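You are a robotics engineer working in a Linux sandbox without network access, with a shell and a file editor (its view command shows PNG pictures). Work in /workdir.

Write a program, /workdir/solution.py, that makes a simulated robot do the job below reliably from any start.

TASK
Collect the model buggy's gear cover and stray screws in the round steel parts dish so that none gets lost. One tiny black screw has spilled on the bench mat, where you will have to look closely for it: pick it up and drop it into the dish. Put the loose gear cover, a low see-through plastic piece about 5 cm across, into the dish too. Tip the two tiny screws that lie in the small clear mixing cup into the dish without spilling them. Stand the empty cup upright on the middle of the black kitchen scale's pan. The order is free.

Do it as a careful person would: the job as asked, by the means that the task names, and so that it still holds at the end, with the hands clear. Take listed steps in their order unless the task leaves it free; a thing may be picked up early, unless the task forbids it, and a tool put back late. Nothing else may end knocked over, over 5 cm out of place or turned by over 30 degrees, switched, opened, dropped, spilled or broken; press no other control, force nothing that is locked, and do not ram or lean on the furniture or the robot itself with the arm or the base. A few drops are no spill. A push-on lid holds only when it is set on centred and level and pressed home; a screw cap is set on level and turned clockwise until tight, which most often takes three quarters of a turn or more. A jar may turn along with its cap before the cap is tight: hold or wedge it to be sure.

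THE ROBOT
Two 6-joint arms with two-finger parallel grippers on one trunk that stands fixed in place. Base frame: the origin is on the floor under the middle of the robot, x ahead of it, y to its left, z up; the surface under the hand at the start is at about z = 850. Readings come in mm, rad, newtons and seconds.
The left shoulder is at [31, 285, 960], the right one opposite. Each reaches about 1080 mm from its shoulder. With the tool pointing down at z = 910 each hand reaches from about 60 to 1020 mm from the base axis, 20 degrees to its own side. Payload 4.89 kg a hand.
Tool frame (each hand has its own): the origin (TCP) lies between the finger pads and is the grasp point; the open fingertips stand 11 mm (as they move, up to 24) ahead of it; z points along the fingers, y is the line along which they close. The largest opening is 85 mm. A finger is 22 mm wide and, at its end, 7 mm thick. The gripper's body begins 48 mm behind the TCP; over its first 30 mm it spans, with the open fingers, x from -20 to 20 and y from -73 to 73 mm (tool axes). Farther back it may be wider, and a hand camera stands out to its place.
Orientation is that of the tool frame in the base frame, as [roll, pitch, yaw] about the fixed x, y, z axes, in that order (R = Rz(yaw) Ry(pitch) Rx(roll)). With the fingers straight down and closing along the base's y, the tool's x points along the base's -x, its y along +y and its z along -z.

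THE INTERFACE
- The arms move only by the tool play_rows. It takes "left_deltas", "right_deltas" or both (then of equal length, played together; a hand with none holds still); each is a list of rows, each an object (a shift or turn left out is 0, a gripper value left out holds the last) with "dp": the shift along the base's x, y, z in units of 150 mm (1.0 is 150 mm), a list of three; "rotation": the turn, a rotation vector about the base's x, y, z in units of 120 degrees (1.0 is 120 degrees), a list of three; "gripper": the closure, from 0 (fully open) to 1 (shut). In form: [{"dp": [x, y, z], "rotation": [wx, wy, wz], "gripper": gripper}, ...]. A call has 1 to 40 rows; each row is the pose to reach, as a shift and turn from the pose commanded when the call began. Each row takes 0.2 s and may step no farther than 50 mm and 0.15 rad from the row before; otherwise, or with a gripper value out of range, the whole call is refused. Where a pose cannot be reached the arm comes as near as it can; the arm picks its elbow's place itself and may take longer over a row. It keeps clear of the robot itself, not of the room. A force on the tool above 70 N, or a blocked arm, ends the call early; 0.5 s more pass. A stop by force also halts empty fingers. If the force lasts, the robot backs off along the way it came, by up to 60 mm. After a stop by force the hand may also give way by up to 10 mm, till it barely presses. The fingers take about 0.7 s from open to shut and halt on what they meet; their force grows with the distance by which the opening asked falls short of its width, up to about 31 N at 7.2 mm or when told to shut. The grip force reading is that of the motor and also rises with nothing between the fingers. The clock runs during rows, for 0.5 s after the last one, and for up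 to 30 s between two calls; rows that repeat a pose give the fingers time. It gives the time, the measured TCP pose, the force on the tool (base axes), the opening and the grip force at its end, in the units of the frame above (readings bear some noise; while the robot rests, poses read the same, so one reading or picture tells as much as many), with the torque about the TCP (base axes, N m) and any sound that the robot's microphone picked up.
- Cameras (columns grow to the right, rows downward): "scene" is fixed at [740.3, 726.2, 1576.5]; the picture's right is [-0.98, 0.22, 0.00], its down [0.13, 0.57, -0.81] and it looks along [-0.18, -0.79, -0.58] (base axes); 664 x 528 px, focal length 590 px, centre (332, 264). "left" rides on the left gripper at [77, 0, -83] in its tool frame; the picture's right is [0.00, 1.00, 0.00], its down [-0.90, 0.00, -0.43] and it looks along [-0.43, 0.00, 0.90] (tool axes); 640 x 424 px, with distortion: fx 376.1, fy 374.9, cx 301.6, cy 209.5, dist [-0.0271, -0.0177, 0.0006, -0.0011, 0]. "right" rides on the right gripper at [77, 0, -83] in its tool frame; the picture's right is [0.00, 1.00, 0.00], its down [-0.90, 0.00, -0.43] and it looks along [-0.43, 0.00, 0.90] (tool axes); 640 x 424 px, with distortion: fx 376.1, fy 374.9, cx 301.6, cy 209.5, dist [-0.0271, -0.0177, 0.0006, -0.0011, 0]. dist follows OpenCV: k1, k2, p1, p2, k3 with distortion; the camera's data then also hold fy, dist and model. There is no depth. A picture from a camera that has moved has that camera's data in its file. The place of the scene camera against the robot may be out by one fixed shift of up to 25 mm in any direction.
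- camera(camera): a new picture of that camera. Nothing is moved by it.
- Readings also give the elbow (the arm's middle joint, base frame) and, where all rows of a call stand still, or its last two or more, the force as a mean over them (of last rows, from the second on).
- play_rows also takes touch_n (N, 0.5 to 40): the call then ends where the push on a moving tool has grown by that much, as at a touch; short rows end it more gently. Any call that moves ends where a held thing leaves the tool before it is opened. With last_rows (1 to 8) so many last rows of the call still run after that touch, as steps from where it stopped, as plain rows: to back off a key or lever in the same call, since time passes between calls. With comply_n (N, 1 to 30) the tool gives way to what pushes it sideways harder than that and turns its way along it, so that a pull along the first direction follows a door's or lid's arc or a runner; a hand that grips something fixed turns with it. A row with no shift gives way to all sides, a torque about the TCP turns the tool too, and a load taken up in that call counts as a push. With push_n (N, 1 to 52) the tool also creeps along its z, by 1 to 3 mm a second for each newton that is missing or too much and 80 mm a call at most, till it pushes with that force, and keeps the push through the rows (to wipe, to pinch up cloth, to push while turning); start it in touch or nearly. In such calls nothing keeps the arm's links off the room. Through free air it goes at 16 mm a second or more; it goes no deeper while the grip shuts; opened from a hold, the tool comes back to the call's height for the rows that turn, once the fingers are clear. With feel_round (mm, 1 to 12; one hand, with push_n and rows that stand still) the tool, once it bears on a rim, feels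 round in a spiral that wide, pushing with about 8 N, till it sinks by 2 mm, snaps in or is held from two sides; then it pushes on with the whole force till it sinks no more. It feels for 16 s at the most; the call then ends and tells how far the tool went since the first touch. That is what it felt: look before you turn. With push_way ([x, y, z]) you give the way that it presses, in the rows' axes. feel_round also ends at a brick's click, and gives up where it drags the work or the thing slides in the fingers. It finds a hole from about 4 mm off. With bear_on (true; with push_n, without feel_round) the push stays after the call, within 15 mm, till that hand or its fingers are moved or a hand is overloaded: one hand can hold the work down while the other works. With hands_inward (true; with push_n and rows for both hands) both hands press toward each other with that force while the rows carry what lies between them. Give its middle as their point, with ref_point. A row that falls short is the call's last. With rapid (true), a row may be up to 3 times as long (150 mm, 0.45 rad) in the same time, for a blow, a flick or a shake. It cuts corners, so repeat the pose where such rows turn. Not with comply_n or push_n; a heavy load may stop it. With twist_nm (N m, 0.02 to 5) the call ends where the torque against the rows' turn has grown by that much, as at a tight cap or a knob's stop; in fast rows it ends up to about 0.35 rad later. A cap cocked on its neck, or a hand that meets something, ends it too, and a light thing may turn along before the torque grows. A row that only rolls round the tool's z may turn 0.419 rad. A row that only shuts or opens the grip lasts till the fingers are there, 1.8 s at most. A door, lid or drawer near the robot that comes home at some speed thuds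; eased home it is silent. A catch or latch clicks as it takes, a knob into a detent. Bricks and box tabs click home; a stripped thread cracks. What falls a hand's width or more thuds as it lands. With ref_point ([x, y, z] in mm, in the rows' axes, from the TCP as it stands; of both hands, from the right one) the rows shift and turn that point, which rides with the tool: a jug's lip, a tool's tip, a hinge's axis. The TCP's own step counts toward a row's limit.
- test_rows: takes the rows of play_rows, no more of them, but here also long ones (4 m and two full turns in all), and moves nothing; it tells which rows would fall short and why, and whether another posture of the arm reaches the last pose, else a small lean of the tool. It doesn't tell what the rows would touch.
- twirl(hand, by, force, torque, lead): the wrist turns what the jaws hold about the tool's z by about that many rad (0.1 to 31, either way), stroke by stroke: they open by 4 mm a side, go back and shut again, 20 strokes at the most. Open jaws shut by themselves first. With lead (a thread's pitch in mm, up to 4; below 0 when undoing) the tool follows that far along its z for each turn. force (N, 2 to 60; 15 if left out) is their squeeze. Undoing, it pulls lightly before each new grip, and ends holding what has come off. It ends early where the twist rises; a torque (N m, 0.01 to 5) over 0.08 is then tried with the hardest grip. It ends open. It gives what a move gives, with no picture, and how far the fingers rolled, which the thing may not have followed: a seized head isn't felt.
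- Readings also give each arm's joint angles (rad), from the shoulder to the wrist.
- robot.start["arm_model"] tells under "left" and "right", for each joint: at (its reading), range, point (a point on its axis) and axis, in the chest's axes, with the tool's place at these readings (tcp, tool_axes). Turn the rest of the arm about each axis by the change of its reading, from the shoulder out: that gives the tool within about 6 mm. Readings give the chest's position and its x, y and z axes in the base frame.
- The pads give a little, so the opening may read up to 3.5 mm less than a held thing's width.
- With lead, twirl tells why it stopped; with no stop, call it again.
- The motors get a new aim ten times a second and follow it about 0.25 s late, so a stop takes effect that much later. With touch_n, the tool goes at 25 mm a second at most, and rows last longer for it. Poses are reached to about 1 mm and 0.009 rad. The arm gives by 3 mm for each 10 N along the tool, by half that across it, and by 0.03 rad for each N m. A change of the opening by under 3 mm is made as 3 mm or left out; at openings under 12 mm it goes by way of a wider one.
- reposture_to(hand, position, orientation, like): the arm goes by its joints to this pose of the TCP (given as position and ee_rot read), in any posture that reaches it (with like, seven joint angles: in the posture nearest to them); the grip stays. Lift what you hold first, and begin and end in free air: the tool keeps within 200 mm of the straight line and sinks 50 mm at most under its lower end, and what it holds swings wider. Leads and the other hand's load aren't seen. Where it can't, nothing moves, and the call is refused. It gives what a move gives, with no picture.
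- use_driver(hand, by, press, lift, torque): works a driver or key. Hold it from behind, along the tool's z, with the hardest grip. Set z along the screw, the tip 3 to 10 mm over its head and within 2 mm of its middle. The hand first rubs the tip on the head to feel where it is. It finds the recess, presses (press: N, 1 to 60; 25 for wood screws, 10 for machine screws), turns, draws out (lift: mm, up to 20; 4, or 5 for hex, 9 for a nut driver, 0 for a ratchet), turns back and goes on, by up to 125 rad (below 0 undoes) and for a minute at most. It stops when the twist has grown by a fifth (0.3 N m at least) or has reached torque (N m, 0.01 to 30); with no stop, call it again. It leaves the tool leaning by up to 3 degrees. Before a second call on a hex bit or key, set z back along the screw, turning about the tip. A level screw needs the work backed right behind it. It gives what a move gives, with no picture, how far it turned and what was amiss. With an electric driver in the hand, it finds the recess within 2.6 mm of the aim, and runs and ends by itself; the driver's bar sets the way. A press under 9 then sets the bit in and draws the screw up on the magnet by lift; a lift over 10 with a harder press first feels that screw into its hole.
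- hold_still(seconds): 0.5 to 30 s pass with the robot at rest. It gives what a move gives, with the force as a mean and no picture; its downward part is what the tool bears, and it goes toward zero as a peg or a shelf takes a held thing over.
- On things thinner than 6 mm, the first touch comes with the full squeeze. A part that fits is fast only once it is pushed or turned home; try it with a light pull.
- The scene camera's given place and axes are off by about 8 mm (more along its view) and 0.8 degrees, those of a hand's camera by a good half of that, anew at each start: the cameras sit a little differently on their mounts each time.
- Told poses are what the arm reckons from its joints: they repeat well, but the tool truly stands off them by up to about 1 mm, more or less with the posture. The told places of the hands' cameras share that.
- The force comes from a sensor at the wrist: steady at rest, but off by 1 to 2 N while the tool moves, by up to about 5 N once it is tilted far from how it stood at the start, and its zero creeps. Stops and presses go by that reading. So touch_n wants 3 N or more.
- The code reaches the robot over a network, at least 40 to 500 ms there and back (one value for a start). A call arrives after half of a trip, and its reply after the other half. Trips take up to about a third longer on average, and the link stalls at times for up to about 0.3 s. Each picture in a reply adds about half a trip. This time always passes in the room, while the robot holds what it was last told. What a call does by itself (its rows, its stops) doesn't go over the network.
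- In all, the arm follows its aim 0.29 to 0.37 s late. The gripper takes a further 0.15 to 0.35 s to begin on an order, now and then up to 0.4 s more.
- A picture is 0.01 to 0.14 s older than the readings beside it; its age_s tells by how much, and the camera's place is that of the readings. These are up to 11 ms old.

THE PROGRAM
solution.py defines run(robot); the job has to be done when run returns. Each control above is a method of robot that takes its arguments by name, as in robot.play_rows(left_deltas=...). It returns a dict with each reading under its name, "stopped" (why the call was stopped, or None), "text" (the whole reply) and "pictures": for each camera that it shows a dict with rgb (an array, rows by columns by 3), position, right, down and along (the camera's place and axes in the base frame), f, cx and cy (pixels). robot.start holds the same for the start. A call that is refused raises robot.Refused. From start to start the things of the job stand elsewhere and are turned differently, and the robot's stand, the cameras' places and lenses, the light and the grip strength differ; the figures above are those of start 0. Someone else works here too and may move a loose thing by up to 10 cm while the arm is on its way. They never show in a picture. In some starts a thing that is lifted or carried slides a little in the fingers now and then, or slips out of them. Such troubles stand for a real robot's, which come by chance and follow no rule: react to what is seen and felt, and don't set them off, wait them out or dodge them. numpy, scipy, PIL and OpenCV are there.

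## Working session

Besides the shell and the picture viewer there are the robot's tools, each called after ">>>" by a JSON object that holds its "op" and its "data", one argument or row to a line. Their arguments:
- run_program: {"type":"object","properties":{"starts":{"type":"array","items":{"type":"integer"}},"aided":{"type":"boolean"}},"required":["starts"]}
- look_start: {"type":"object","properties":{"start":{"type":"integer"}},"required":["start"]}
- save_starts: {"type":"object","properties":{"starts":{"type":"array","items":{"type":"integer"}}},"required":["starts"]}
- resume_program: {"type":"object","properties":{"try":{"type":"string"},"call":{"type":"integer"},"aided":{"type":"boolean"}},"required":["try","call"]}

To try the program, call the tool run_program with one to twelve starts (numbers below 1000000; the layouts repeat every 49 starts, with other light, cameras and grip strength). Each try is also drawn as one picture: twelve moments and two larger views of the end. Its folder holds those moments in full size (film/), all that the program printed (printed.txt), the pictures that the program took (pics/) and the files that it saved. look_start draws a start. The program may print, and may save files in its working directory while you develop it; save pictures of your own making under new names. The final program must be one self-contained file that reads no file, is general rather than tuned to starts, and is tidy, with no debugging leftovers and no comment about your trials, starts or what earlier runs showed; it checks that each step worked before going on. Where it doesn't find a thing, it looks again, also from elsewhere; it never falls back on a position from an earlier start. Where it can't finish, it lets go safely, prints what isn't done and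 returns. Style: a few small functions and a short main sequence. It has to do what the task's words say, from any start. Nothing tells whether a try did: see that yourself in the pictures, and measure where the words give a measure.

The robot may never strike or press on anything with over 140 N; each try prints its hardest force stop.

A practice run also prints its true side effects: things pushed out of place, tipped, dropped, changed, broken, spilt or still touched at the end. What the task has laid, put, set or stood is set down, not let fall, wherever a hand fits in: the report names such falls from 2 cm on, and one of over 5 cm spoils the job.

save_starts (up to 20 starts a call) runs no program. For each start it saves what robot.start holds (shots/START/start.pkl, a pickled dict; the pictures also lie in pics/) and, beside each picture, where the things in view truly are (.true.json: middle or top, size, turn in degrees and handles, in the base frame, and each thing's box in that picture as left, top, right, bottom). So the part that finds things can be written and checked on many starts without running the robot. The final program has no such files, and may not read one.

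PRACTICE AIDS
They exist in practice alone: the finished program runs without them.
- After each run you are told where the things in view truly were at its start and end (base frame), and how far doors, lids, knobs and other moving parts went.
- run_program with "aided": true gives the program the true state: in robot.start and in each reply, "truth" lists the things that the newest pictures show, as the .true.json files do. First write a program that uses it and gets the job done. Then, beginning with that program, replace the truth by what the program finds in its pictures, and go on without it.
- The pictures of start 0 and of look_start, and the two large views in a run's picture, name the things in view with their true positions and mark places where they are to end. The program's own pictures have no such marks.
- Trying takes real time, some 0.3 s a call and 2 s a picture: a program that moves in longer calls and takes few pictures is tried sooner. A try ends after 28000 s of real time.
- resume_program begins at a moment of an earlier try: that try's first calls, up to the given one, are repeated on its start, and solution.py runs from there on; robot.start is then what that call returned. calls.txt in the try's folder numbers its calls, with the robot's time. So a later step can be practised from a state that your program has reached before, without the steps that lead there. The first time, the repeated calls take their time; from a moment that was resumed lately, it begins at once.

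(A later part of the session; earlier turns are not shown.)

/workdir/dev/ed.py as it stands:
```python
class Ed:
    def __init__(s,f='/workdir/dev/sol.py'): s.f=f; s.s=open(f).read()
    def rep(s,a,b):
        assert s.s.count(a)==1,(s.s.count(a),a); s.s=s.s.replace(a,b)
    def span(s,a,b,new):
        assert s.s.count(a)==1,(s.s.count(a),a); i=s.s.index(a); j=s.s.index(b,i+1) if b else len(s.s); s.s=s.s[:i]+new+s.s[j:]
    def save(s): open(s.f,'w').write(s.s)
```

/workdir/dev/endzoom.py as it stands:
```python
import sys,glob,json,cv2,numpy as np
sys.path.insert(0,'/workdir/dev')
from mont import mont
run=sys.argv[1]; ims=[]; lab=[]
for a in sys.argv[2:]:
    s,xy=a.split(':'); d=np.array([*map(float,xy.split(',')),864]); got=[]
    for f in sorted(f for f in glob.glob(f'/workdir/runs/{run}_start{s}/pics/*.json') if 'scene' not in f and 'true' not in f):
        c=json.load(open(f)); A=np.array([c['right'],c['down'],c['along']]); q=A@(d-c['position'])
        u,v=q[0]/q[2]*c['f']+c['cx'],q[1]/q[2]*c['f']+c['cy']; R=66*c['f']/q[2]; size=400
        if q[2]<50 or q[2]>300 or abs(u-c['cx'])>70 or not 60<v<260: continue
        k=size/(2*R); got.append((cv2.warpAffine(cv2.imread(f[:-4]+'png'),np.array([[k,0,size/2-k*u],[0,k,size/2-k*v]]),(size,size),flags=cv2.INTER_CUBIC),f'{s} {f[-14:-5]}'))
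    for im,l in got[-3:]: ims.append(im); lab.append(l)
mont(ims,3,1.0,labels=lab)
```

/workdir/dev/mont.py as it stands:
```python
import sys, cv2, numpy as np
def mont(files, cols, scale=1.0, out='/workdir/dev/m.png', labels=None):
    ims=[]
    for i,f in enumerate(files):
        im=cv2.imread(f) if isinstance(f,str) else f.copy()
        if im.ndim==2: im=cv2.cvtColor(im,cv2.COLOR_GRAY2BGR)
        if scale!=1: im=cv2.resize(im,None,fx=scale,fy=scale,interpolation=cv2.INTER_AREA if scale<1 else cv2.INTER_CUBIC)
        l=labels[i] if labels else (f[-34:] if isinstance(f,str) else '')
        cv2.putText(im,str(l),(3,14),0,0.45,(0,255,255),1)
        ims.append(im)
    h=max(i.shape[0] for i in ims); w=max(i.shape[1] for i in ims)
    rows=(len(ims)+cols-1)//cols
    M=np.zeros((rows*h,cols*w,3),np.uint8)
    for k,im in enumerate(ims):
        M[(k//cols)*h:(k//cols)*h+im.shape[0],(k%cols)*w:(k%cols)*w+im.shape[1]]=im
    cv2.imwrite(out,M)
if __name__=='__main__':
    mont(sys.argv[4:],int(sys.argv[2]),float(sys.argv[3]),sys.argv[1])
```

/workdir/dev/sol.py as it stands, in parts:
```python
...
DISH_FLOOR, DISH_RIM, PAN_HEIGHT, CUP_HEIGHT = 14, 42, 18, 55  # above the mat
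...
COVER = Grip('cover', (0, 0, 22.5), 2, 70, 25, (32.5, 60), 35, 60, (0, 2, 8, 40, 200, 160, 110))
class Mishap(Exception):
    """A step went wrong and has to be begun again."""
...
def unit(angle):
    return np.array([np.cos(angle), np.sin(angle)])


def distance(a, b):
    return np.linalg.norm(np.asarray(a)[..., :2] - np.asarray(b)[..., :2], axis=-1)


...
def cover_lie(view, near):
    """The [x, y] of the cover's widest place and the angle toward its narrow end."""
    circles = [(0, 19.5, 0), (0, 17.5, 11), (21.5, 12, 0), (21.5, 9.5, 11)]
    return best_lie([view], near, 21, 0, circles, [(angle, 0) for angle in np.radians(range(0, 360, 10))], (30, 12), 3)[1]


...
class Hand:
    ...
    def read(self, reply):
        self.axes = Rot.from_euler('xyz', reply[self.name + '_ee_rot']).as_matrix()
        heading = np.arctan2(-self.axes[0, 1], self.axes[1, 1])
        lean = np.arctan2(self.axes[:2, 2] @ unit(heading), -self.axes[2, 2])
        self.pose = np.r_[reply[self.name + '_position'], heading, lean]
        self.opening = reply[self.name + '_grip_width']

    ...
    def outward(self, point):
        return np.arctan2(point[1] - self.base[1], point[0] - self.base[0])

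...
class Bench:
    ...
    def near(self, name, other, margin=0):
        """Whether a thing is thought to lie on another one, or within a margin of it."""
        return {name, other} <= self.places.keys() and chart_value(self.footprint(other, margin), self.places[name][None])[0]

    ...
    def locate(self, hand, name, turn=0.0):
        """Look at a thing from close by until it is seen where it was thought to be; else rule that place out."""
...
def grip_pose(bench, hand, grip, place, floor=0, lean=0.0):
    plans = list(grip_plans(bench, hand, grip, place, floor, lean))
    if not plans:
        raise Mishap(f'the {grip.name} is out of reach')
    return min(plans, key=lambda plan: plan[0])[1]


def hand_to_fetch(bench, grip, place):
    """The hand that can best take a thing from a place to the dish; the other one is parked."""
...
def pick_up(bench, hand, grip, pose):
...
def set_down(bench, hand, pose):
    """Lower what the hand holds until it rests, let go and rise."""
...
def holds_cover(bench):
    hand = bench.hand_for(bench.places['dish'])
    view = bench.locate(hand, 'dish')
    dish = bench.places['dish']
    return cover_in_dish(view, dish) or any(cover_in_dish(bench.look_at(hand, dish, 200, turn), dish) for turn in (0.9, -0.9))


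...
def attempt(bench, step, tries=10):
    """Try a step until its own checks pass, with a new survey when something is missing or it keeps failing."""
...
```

>>> {"op": "run_program", "data": {
  "starts": [118,119,120,122,124,125,126,127,128,181]
}}

```text
start 118: the program ran to its end; ended at 350 s after 162 calls; force stops 0; side effects: none; picture: runs/042_start118/film.png
truly, at the start (base frame, mm): steel parts dish middle [495.0, -356.0, 871.0], turned 81.0 degrees; clear gear cover middle [961.0, -167.0, 858.0], turned 140.0 degrees; mixing cup middle [485.0, -62.0, 878.0], turned -93.0 degrees; kitchen scale pan top [558.0, 190.0, 868.0], turned -90.0 degrees; kitchen scale tare button middle [454.0, 135.0, 869.0], slid to -0.0 (shut 0.0, open 2.0); kitchen scale middle [540.0, 190.0, 859.0], turned -90.0 degrees; ribbed front wheel middle [740.0, 100.0, 877.0], turned 0.0 degrees; front suspension arm middle [738.0, 137.0, 875.0], turned to -0.1 degrees (shut -2.0, open 11.0); front suspension arm middle [736.0, 214.0, 875.0], turned to -0.1 degrees (shut -2.0, open 11.0)
truly, at the end (base frame, mm): steel parts dish middle [495.0, -356.0, 871.0], turned 81.0 degrees; clear gear cover middle [486.0, -341.0, 873.0], turned 125.0 degrees; mixing cup middle [560.0, 193.0, 896.0], turned -78.0 degrees; kitchen scale pan top [558.0, 190.0, 868.0], turned -90.0 degrees
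truly, parts that move: kitchen scale tare button slides from 0 (shut) to 2 (open) mm: -0 at the start, -0 to -0 on the way, -0 at the end; front suspension arm turns from -2 (shut) to 11 (open) degrees: -0.1 at the start, -0.1 to -0.1 on the way, -0.1 at the end; front suspension arm turns from -2 (shut) to 11 (open) degrees: -0.1 at the start, -0.1 to -0.1 on the way, -0.1 at the end; steering knuckle turns from -25 (shut) to 25 (open) degrees: -0 at the start, -0 to -0 on the way, -0 at the end; servo tester switch slides from 0 (shut) to 8 (open) mm: 0 at the start, 0 to 0 on the way, 0 at the end; servo tester knob turns from -70 (shut) to 70 (open) degrees: -0 at the start, -0 to -0 on the way, -0 at the end; tie rod slides from -7 (shut) to 7 (open) mm: -0 at the start, -0 to -0 on the way, -0 at the end; steering bellcrank turns from -25 (shut) to 25 (open) degrees: -0 at the start, -0 to -0 on the way, -0 at the end

start 119: the program ran to its end; ended at 297 s after 161 calls; force stops 0; side effects: none; picture: runs/042_start119/film.png
truly, at the start (base frame, mm): steel parts dish middle [515.0, -337.0, 871.0], turned -16.0 degrees; clear gear cover middle [671.0, 43.0, 858.0], turned 156.0 degrees; mixing cup middle [429.0, 51.0, 878.0], turned 65.0 degrees; kitchen scale pan top [558.0, 190.0, 868.0], turned -90.0 degrees; kitchen scale tare button middle [454.0, 135.0, 869.0], slid to -0.0 (shut 0.0, open 2.0); kitchen scale middle [540.0, 190.0, 859.0], turned -90.0 degrees
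truly, at the end (base frame, mm): steel parts dish middle [515.0, -337.0, 871.0], turned -16.0 degrees; clear gear cover middle [495.0, -330.0, 873.0], turned 141.0 degrees; mixing cup middle [561.0, 190.0, 896.0], turned 51.0 degrees; kitchen scale pan top [558.0, 190.0, 868.0], turned -90.0 degrees
truly, parts that move: kitchen scale tare button slides from 0 (shut) to 2 (open) mm: -0 at the start, -0 to -0 on the way, -0 at the end; steering knuckle turns from -25 (shut) to 25 (open) degrees: -0 at the start, -0 to -0 on the way, -0 at the end; servo tester switch slides from 0 (shut) to 8 (open) mm: 0 at the start, 0 to 0 on the way, 0 at the end; servo tester knob turns from -70 (shut) to 70 (open) degrees: -0 at the start, -0 to -0 on the way, -0 at the end; front suspension arm turns from -2 (shut) to 11 (open) degrees: -0.1 at the start, -0.1 to -0.1 on the way, -0.1 at the end; tie rod slides from -7 (shut) to 7 (open) mm: -0 at the start, -0 to -0 on the way, -0 at the end; steering bellcrank turns from -25 (shut) to 25 (open) degrees: -0 at the start, -0 to -0 on the way, -0 at the end; steering bellcrank turns from -25 (shut) to 25 (open) degrees: -0 at the start, -0 to -0 on the way, -0 at the end

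start 120: the program ran to its end; ended at 309 s after 161 calls; force stops 0; side effects: none; picture: runs/042_start120/film.png
truly, at the start (base frame, mm): steel parts dish middle [581.0, -156.0, 871.0], turned -103.0 degrees; clear gear cover middle [1032.0, -67.0, 858.0], turned 111.0 degrees; mixing cup middle [488.0, 18.0, 878.0], turned -178.0 degrees; kitchen scale pan top [558.0, 190.0, 868.0], turned -90.0 degrees; kitchen scale tare button middle [454.0, 135.0, 869.0], slid to -0.0 (shut 0.0, open 2.0); kitchen scale middle [540.0, 190.0, 859.0], turned -90.0 degrees
truly, at the end (base frame, mm): steel parts dish middle [581.0, -156.0, 871.0], turned -103.0 degrees; clear gear cover middle [564.0, -165.0, 873.0], turned 138.0 degrees; mixing cup middle [560.0, 189.0, 896.0], turned -176.0 degrees; kitchen scale pan top [558.0, 190.0, 868.0], turned -90.0 degrees
truly, parts that move: kitchen scale tare button slides from 0 (shut) to 2 (open) mm: -0 at the start, -0 to -0 on the way, -0 at the end; steering knuckle turns from -25 (shut) to 25 (open) degrees: -0 at the start, -0 to -0 on the way, -0 at the end; servo tester switch slides from 0 (shut) to 8 (open) mm: 0 at the start, 0 to 0 on the way, 0 at the end; servo tester knob turns from -70 (shut) to 70 (open) degrees: -0 at the start, -0 to -0 on the way, -0 at the end; front suspension arm turns from -2 (shut) to 11 (open) degrees: -0.1 at the start, -0.1 to -0.1 on the way, -0.1 at the end; tie rod slides from -7 (shut) to 7 (open) mm: -0 at the start, -0 to -0 on the way, -0 at the end; steering bellcrank turns from -25 (shut) to 25 (open) degrees: -0 at the start, -0 to -0 on the way, -0 at the end; steering bellcrank turns from -25 (shut) to 25 (open) degrees: -0 at the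 start, -0 to -0 on the way, -0 at the end

start 122: the program ran to its end; ended at 298 s after 161 calls; force stops 0; side effects: none; picture: runs/042_start122/film.png
truly, at the start (base frame, mm): steel parts dish middle [606.0, -203.0, 871.0], turned 157.0 degrees; clear gear cover middle [1020.0, -22.0, 858.0], turned -104.0 degrees; mixing cup middle [494.0, 6.0, 878.0], turned 161.0 degrees; kitchen scale pan top [558.0, 140.0, 868.0], turned -90.0 degrees; battery pack middle [710.0, -360.0, 858.0], turned -102.0 degrees; brushed motor middle [790.0, -270.0, 866.0], turned -90.0 degrees; kitchen scale tare button middle [454.0, 85.0, 869.0], slid to -0.0 (shut 0.0, open 2.0); battery pack middle [715.0, -430.0, 858.0], turned -10.0 degrees; brushed motor middle [805.0, -325.0, 866.0], turned -90.0 degrees; battery pack middle [780.0, -400.0, 858.0], turned -82.0 degrees; kitchen scale middle [540.0, 140.0, 859.0], turned -90.0 degrees; cross wrench middle [815.0, -129.0, 854.0], turned -104.0 degrees
truly, at the end (base frame, mm): steel parts dish middle [606.0, -203.0, 871.0], turned 157.0 degrees; clear gear cover middle [605.0, -196.0, 873.0], turned -51.0 degrees; mixing cup middle [560.0, 140.0, 896.0], turned 146.0 degrees; kitchen scale pan top [558.0, 140.0, 868.0], turned -90.0 degrees
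truly, parts that move: kitchen scale tare button slides from 0 (shut) to 2 (open) mm: -0 at the start, -0 to -0 on the way, -0 at the end; servo tester switch slides from 0 (shut) to 8 (open) mm: 0 at the start, 0 to 0 on the way, 0 at the end; servo tester knob turns from -70 (shut) to 70 (open) degrees: -0 at the start, -0 to -0 on the way, -0 at the end; steering knuckle turns from -25 (shut) to 25 (open) degrees: -0 at the start, -0 to -0 on the way, -0 at the end; front suspension arm turns from -2 (shut) to 11 (open) degrees: -0.1 at the start, -0.1 to -0.1 on the way, -0.1 at the end; steering bellcrank turns from -25 (shut) to 25 (open) degrees: -0 at the start, -0 to -0 on the way, -0 at the end; pit stand turntable turns from 0 (shut) to 360 (open) degrees: 30 at the start, 30 to 30 on the way, 30 at the end; tie rod slides from -7 (shut) to 7 (open) mm: -0 at the start, -0 to -0 on the way, -0 at the end

start 124: the program ran to its end; ended at 313 s after 163 calls; force stops 0; side effects: none; picture: runs/042_start124/film.png
truly, at the start (base frame, mm): steel parts dish middle [483.0, -249.0, 871.0], turned -107.0 degrees; clear gear cover middle [929.0, 62.0, 858.0], turned -65.0 degrees; mixing cup middle [582.0, -5.0, 878.0], turned 13.0 degrees; kitchen scale pan top [508.0, 240.0, 868.0], turned -90.0 degrees; kitchen scale tare button middle [404.0, 185.0, 869.0], slid to -0.0 (shut 0.0, open 2.0); kitchen scale middle [490.0, 240.0, 859.0], turned -90.0 degrees; battery pack middle [660.0, -260.0, 858.0], turned -102.0 degrees; battery pack middle [665.0, -330.0, 858.0], turned -10.0 degrees; front suspension arm middle [688.0, 187.0, 875.0], turned to -0.1 degrees (shut -2.0, open 11.0); steering knuckle middle [690.0, 159.0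, 877.0], turned to -0.0 degrees (shut -25.0, open 25.0); ribbed front wheel middle [690.0, 150.0, 877.0], turned 0.0 degrees; front suspension arm middle [686.0, 264.0, 875.0], turned to -0.1 degrees (shut -2.0, open 11.0); battery pack middle [730.0, -300.0, 858.0], turned -82.0 degrees; ribbed front wheel middle [688.0, 298.0, 877.0], turned -3.0 degrees
truly, at the end (base frame, mm): motor screw middle [515.0, -236.0, 866.0], turned 21.0 degrees; steel parts dish middle [483.0, -249.0, 871.0], turned -107.0 degrees; clear gear cover middle [484.0, -248.0, 874.0], turned -99.0 degrees; mixing cup middle [509.0, 242.0, 896.0], turned 31.0 degrees; cover screw middle [470.0, -278.0, 865.0], turned -145.0 degrees; cover screw middle [503.0, -266.0, 865.0], turned -36.0 degrees; kitchen scale pan top [508.0, 240.0, 868.0], turned -90.0 degrees
truly, parts that move: kitchen scale tare button slides from 0 (shut) to 2 (open) mm: -0 at the start, -0 to -0 on the way, -0 at the end; front suspension arm turns from -2 (shut) to 11 (open) degrees: -0.1 at the start, -0.1 to -0.1 on the way, -0.1 at the end; steering knuckle turns from -25 (shut) to 25 (open) degrees: -0 at the start, -0 to -0 on the way, -0 at the end; front suspension arm turns from -2 (shut) to 11 (open) degrees: -0.1 at the start, -0.1 to -0.1 on the way, -0.1 at the end; servo tester switch slides from 0 (shut) to 8 (open) mm: 0 at the start, 0 to 0 on the way, 0 at the end; steering bellcrank turns from -25 (shut) to 25 (open) degrees: -0 at the start, -0 to -0 on the way, -0 at the end; servo tester knob turns from -70 (shut) to 70 (open) degrees: -0 at the start, -0 to -0 on the way, -0 at the end; steering bellcrank turns from -25 (shut) to 25 (open) degrees: -0 at the start, -0 to -0 on the way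, -0 at the end

start 125: the program ran to its end; ended at 347 s after 160 calls; force stops 0; side effects: none; picture: runs/042_start125/film.png
truly, at the start (base frame, mm): steel parts dish middle [563.0, -439.0, 871.0], turned 25.0 degrees; clear gear cover middle [777.0, -57.0, 858.0], turned -36.0 degrees; mixing cup middle [507.0, -43.0, 878.0], turned 30.0 degrees; kitchen scale pan top [608.0, 140.0, 868.0], turned -90.0 degrees; kitchen scale tare button middle [504.0, 85.0, 869.0], slid to -0.0 (shut 0.0, open 2.0); battery pack middle [760.0, -360.0, 858.0], turned -102.0 degrees; battery pack middle [765.0, -430.0, 858.0], turned -10.0 degrees
truly, at the end (base frame, mm): steel parts dish middle [563.0, -439.0, 871.0], turned 25.0 degrees; clear gear cover middle [559.0, -453.0, 873.0], turned -56.0 degrees; mixing cup middle [609.0, 142.0, 896.0], turned 45.0 degrees; kitchen scale pan top [608.0, 140.0, 868.0], turned -90.0 degrees
truly, parts that move: kitchen scale tare button slides from 0 (shut) to 2 (open) mm: -0 at the start, -0 to -0 on the way, -0 at the end; servo tester switch slides from 0 (shut) to 8 (open) mm: 0 at the start, 0 to 0 on the way, 0 at the end; servo tester knob turns from -70 (shut) to 70 (open) degrees: -0 at the start, -0 to -0 on the way, -0 at the end; front suspension arm turns from -2 (shut) to 11 (open) degrees: -0.1 at the start, -0.1 to -0.1 on the way, -0.1 at the end; tie rod slides from -7 (shut) to 7 (open) mm: -0 at the start, -0 to -0 on the way, -0 at the end; pit stand turntable turns from 0 (shut) to 360 (open) degrees: 30 at the start, 30 to 30 on the way, 30 at the end; steering bellcrank turns from -25 (shut) to 25 (open) degrees: -0 at the start, -0 to -0 on the way, -0 at the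 end; rear suspension arm turns from -2 (shut) to 11 (open) degrees: -0.1 at the start, -0.1 to -0 on the way, -0 at the end
collect_screw: the screw slipped out of the fingers

start 126: the program ran to its end; ended at 327 s after 166 calls; force stops 0; side effects: none; picture: runs/042_start126/film.png
truly, at the start (base frame, mm): steel parts dish middle [452.0, -401.0, 871.0], turned 3.0 degrees; clear gear cover middle [780.0, -163.0, 858.0], turned -105.0 degrees; mixing cup middle [491.0, -54.0, 878.0], turned -48.0 degrees; kitchen scale pan top [508.0, 190.0, 868.0], turned -90.0 degrees; kitchen scale tare button middle [404.0, 135.0, 869.0], slid to -0.0 (shut 0.0, open 2.0); kitchen scale middle [490.0, 190.0, 859.0], turned -90.0 degrees; ribbed front wheel middle [690.0, 100.0, 877.0], turned 0.0 degrees; steering knuckle middle [690.0, 110.0, 877.0], turned to -0.0 degrees (shut -25.0, open 25.0); front suspension arm middle [688.0, 137.0, 875.0], turned to -0.1 degrees (shut -2.0, open 11.0); tie rod middle [705.0, 132.0, 877.0], slid to -0.0 (shut -7.0, open 7.0); steering rack middle [702.0, 176.0, 870.0], slid to -0.0 (shut -7.0, open 7.0); steering bellcrank middle [715.0, 166.0, 872.0], turned to -0.0 degrees (shut -25.0, open 25.0); drag link middle [728.0, 158.0, 879.0], slid to -0.0 (shut -6.0, open 6.0); front suspension arm middle [686.0, 214.0, 875.0], turned to -0.1 degrees (shut -2.0, open 11.0); steering bellcrank middle [714.0, 186.0, 872.0], turned to -0.0 degrees (shut -25.0, open 25.0); tie rod middle [702.0, 219.0, 877.0], slid to -0.0 (shut -7.0, open 7.0)
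truly, at the end (base frame, mm): motor screw middle [486.0, -401.0, 866.0], turned 3.0 degrees; steel parts dish middle [452.0, -401.0, 871.0], turned 3.0 degrees; clear gear cover middle [452.0, -396.0, 873.0], turned -94.0 degrees; mixing cup middle [507.0, 186.0, 896.0], turned -30.0 degrees; cover screw middle [461.0, -411.0, 866.0], turned 47.0 degrees; cover screw middle [447.0, -415.0, 865.0], turned 65.0 degrees; kitchen scale pan top [508.0, 190.0, 868.0], turned -90.0 degrees
truly, parts that move: kitchen scale tare button slides from 0 (shut) to 2 (open) mm: -0 at the start, -0 to -0 on the way, -0 at the end; steering knuckle turns from -25 (shut) to 25 (open) degrees: -0 at the start, -0 to -0 on the way, -0 at the end; front suspension arm turns from -2 (shut) to 11 (open) degrees: -0.1 at the start, -0.1 to -0.1 on the way, -0.1 at the end; tie rod slides from -7 (shut) to 7 (open) mm: -0 at the start, -0 to -0 on the way, -0 at the end; steering rack slides from -7 (shut) to 7 (open) mm: -0 at the start, -0 to -0 on the way, -0 at the end; steering bellcrank turns from -25 (shut) to 25 (open) degrees: -0 at the start, -0 to -0 on the way, -0 at the end; drag link slides from -6 (shut) to 6 (open) mm: -0 at the start, -0 to -0 on the way, -0 at the end; front suspension arm turns from -2 (shut) to 11 (open) degrees: -0.1 at the start, -0.1 to -0.1 on the way, -0.1 at the end

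start 127: the program ran to its end; ended at 351 s after 186 calls; force stops 0; side effects: none; picture: runs/042_start127/film.png
truly, at the start (base frame, mm): steel parts dish middle [531.0, -290.0, 871.0], turned 107.0 degrees; clear gear cover middle [1008.0, -127.0, 858.0], turned 155.0 degrees; mixing cup middle [623.0, -2.0, 878.0], turned -105.0 degrees; kitchen scale pan top [558.0, 190.0, 868.0], turned -90.0 degrees; battery pack middle [710.0, -310.0, 858.0], turned -102.0 degrees; battery pack middle [715.0, -380.0, 858.0], turned -10.0 degrees; kitchen scale tare button middle [454.0, 135.0, 869.0], slid to -0.0 (shut 0.0, open 2.0); battery pack middle [780.0, -350.0, 858.0], turned -82.0 degrees; brushed motor middle [805.0, -275.0, 866.0], turned -90.0 degrees; brushed motor middle [790.0, -220.0, 866.0], turned -90.0 degrees
truly, at the end (base frame, mm): steel parts dish middle [531.0, -290.0, 871.0], turned 107.0 degrees; clear gear cover middle [520.0, -280.0, 872.0], turned 155.0 degrees; mixing cup middle [559.0, 188.0, 896.0], turned -79.0 degrees; kitchen scale pan top [558.0, 190.0, 868.0], turned -90.0 degrees
truly, parts that move: kitchen scale tare button slides from 0 (shut) to 2 (open) mm: -0 at the start, -0 to -0 on the way, -0 at the end; servo tester switch slides from 0 (shut) to 8 (open) mm: 0 at the start, 0 to 0 on the way, 0 at the end; servo tester knob turns from -70 (shut) to 70 (open) degrees: -0 at the start, -0 to -0 on the way, -0 at the end; front suspension arm turns from -2 (shut) to 11 (open) degrees: -0.1 at the start, -0.1 to -0.1 on the way, -0.1 at the end; tie rod slides from -7 (shut) to 7 (open) mm: -0 at the start, -0 to -0 on the way, -0 at the end; steering bellcrank turns from -25 (shut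) to 25 (open) degrees: -0 at the start, -0 to -0 on the way, -0 at the end; steering rack slides from -7 (shut) to 7 (open) mm: -0 at the start, -0 to -0 on the way, -0 at the end; steering bellcrank turns from -25 (shut) to 25 (open) degrees: -0 at the start, -0 to -0 on the way, -0 at the end
collect_screw: the screw slipped out of the fingers

start 128: the program ran to its end; ended at 284 s after 161 calls; force stops 0; side effects: none; picture: runs/042_start128/film.png
truly, at the start (base frame, mm): steel parts dish middle [619.0, -66.0, 871.0], turned -36.0 degrees; clear gear cover middle [799.0, -150.0, 858.0], turned -13.0 degrees; mixing cup middle [442.0, -118.0, 878.0], turned 154.0 degrees; kitchen scale pan top [558.0, 190.0, 868.0], turned -90.0 degrees; kitchen scale tare button middle [454.0, 135.0, 869.0], slid to -0.0 (shut 0.0, open 2.0); kitchen scale middle [540.0, 190.0, 859.0], turned -90.0 degrees; battery pack middle [710.0, -310.0, 858.0], turned -102.0 degrees; battery pack middle [715.0, -380.0, 858.0], turned -10.0 degrees; front suspension arm middle [738.0, 137.0, 875.0], turned to -0.1 degrees (shut -2.0, open 11.0); steering knuckle middle [740.0, 110.0, 877.0], turned to -0.0 degrees (shut -25.0, open 25.0); ribbed front wheel middle [740.0, 100.0, 877.0], turned 0.0 degrees; front suspension arm middle [736.0, 214.0, 875.0], turned to -0.1 degrees (shut -2.0, open 11.0); ribbed front wheel middle [738.0, 248.0, 877.0], turned -3.0 degrees; tie rod middle [755.0, 132.0, 877.0], slid to -0.0 (shut -7.0, open 7.0); steering rack middle [752.0, 176.0, 870.0], slid to -0.0 (shut -7.0, open 7.0)
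truly, at the end (base frame, mm): steel parts dish middle [619.0, -66.0, 871.0], turned -36.0 degrees; clear gear cover middle [633.0, -77.0, 873.0], turned -32.0 degrees; mixing cup middle [558.0, 190.0, 896.0], turned 156.0 degrees; kitchen scale pan top [558.0, 190.0, 868.0], turned -90.0 degrees
truly, parts that move: kitchen scale tare button slides from 0 (shut) to 2 (open) mm: -0 at the start, -0 to -0 on the way, -0 at the end; front suspension arm turns from -2 (shut) to 11 (open) degrees: -0.1 at the start, -0.1 to -0.1 on the way, -0.1 at the end; steering knuckle turns from -25 (shut) to 25 (open) degrees: -0 at the start, -0 to -0 on the way, -0 at the end; front suspension arm turns from -2 (shut) to 11 (open) degrees: -0.1 at the start, -0.1 to -0.1 on the way, -0.1 at the end; tie rod slides from -7 (shut) to 7 (open) mm: -0 at the start, -0 to -0 on the way, -0 at the end; steering rack slides from -7 (shut) to 7 (open) mm: -0 at the start, -0 to -0 on the way, -0 at the end; servo tester switch slides from 0 (shut) to 8 (open) mm: 0 at the start, 0 to 0 on the way, 0 at the end; servo tester knob turns from -70 (shut) to 70 (open) degrees: -0 at the start, -0 to -0 on the way, -0 at the end

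start 181: the program ran to its end; ended at 307 s after 161 calls; force stops 0; side effects: none; picture: runs/042_start181/film.png
truly, at the start (base frame, mm): steel parts dish middle [580.0, -423.0, 871.0], turned -138.0 degrees; clear gear cover middle [796.0, 30.0, 858.0], turned -39.0 degrees; mixing cup middle [548.0, 60.0, 878.0], turned -131.0 degrees; kitchen scale pan top [608.0, 190.0, 868.0], turned -90.0 degrees; kitchen scale tare button middle [504.0, 135.0, 869.0], slid to -0.0 (shut 0.0, open 2.0); kitchen scale middle [590.0, 190.0, 859.0], turned -90.0 degrees; ribbed front wheel middle [790.0, 100.0, 877.0], turned 0.0 degrees; front suspension arm middle [788.0, 137.0, 875.0], turned to -0.1 degrees (shut -2.0, open 11.0)
truly, at the end (base frame, mm): steel parts dish middle [580.0, -423.0, 871.0], turned -138.0 degrees; clear gear cover middle [587.0, -413.0, 874.0], turned -65.0 degrees; mixing cup middle [609.0, 191.0, 896.0], turned -157.0 degrees; kitchen scale pan top [608.0, 190.0, 868.0], turned -90.0 degrees
truly, parts that move: kitchen scale tare button slides from 0 (shut) to 2 (open) mm: -0 at the start, -0 to -0 on the way, -0 at the end; front suspension arm turns from -2 (shut) to 11 (open) degrees: -0.1 at the start, -0.1 to -0.1 on the way, -0.1 at the end; steering knuckle turns from -25 (shut) to 25 (open) degrees: -0 at the start, -0 to -0 on the way, -0 at the end; servo tester switch slides from 0 (shut) to 8 (open) mm: 0 at the start, 0 to 0 on the way, 0 at the end; servo tester knob turns from -70 (shut) to 70 (open) degrees: -0 at the start, -0 to -0 on the way, -0 at the end; front suspension arm turns from -2 (shut) to 11 (open) degrees: -0.1 at the start, -0.1 to -0.1 on the way, -0.1 at the end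; tie rod slides from -7 (shut) to 7 (open) mm: -0 at the start, -0 to -0 on the way, -0 at the end; steering bellcrank turns from -25 (shut) to 25 (open) degrees: -0 at the start, -0 to -0 on the way, -0 at the end
```

```bash
cd /workdir; python3 dev/endview.py 042 118:495,-356 119:515,-337 120:581,-156 122:606,-203 124:483,-249 125:563,-439 126:452,-401 127:531,-290 128:619,-66 181:580,-423
```

```text
(no output)
```

View /workdir/dev/m.png

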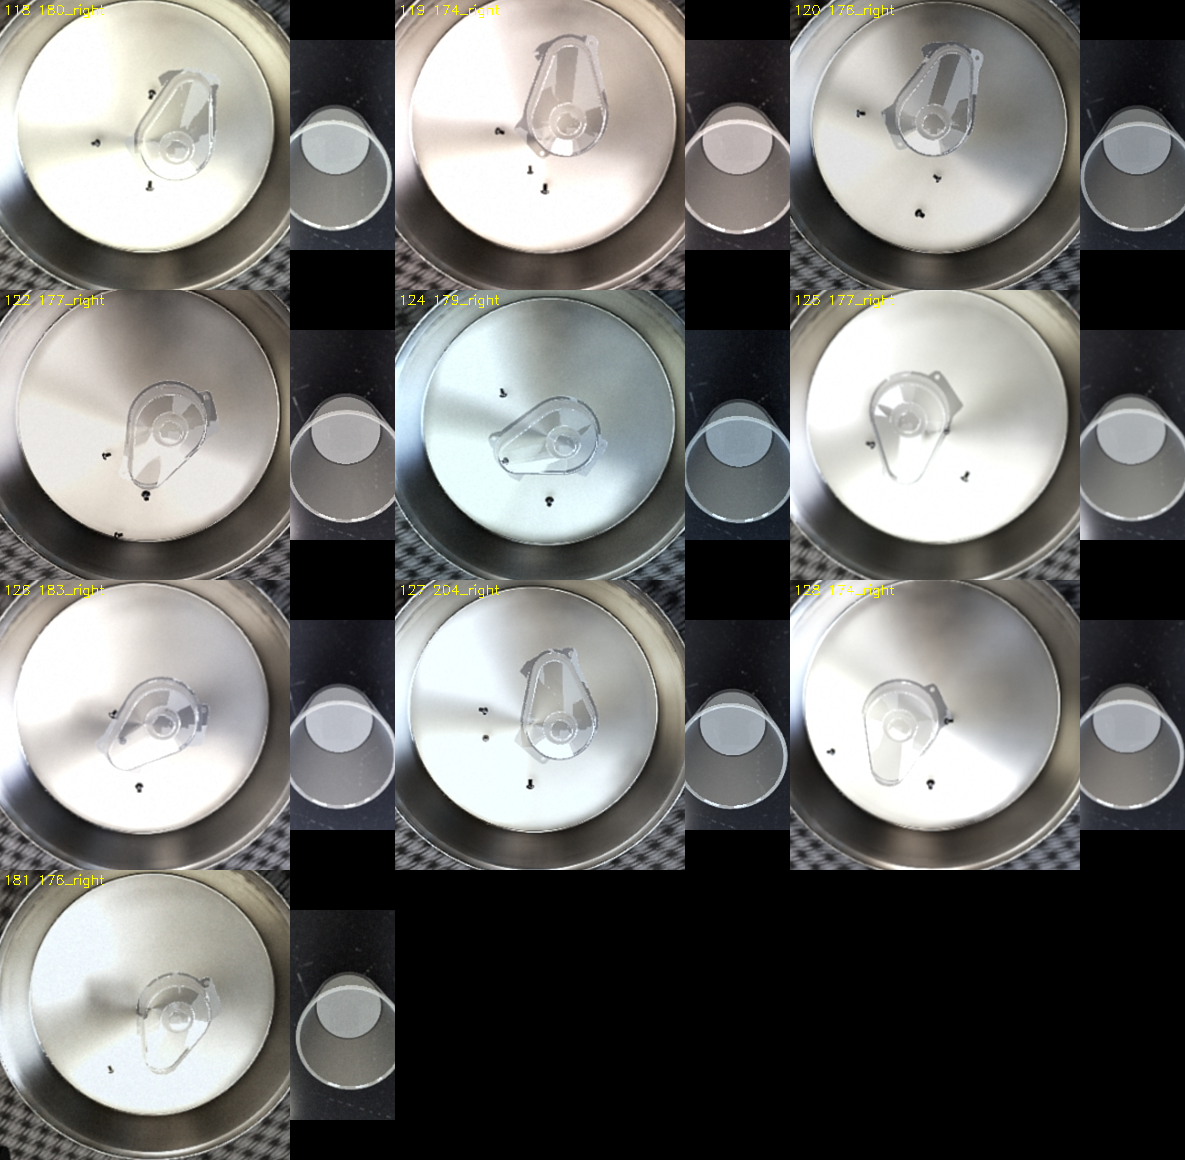

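```bash
cd /workdir; python3 dev/endzoom.py 042 181:580,-423
```

```text
(no output)
```

View /workdir/dev/m.png

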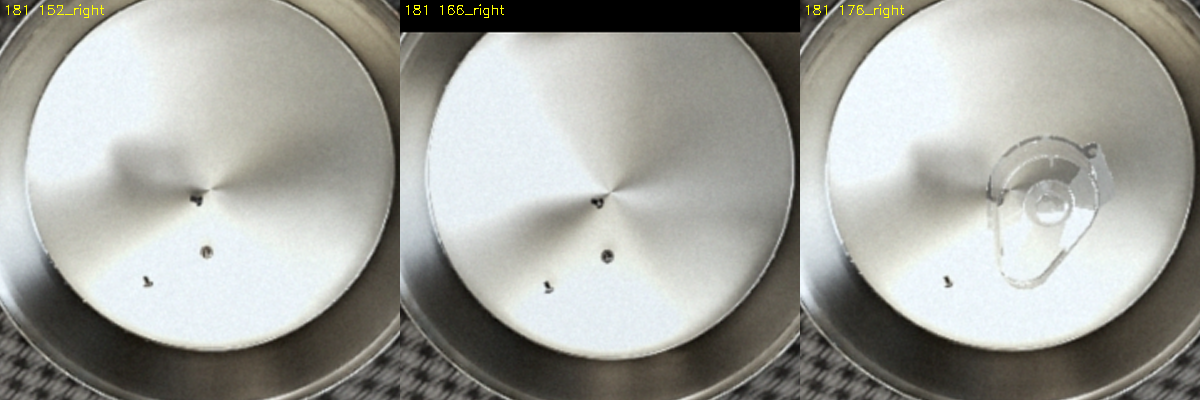

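```bash
cd /workdir/dev; python3 - <<'E'
from ed import Ed
e=Ed()
e.span("def collect_cover(bench):","def attempt(",'''def cover_spot(bench, along):
    """The place in the dish that is most clear of the screws, for a cover whose narrow end points along."""
    def room(spot):
        return min([min(distance(spot, s) - 20, distance(spot + 21 * along, s) - 14) for s in bench.screws], default=0)

    return max((bench.places['dish'][:2] - 6 * along + 18 * unit(angle) for angle in np.radians(range(0, 360, 15))), key=room)


def collect_cover(bench):
    if bench.grabs['cover'] and bench.near('cover', 'dish', 60) and holds_cover(bench):
        return
    hand = hand_to_fetch(bench, COVER, bench.places['cover'])
    bench.places['cover'] = cover = cover_lie(bench.locate(hand, 'cover'), bench.places['cover'])
    lean = grip_pose(bench, hand, COVER, bench.places['dish'], DISH_FLOOR)[4]
    pick_up(bench, hand, COVER, grip_pose(bench, hand, COVER, cover, lean=lean))
    bench.locate(hand, 'dish')
    heading = hand.outward(bench.places['dish'])
    spot = cover_spot(bench, np.sign(np.cos(cover[2] - hand.taken_at[3])) * unit(heading))
    set_down(bench, hand, grip_pose(bench, hand, COVER, np.r_[spot, heading], DISH_FLOOR, hand.taken_at[4]))
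    if not holds_cover(bench):
        raise Mishap('the cover is not seen in the dish')


''')
e.save()
E
cp sol.py ../solution.py; python3 -c "import ast;ast.parse(open('sol.py').read())"
```

```text
(no output)
```

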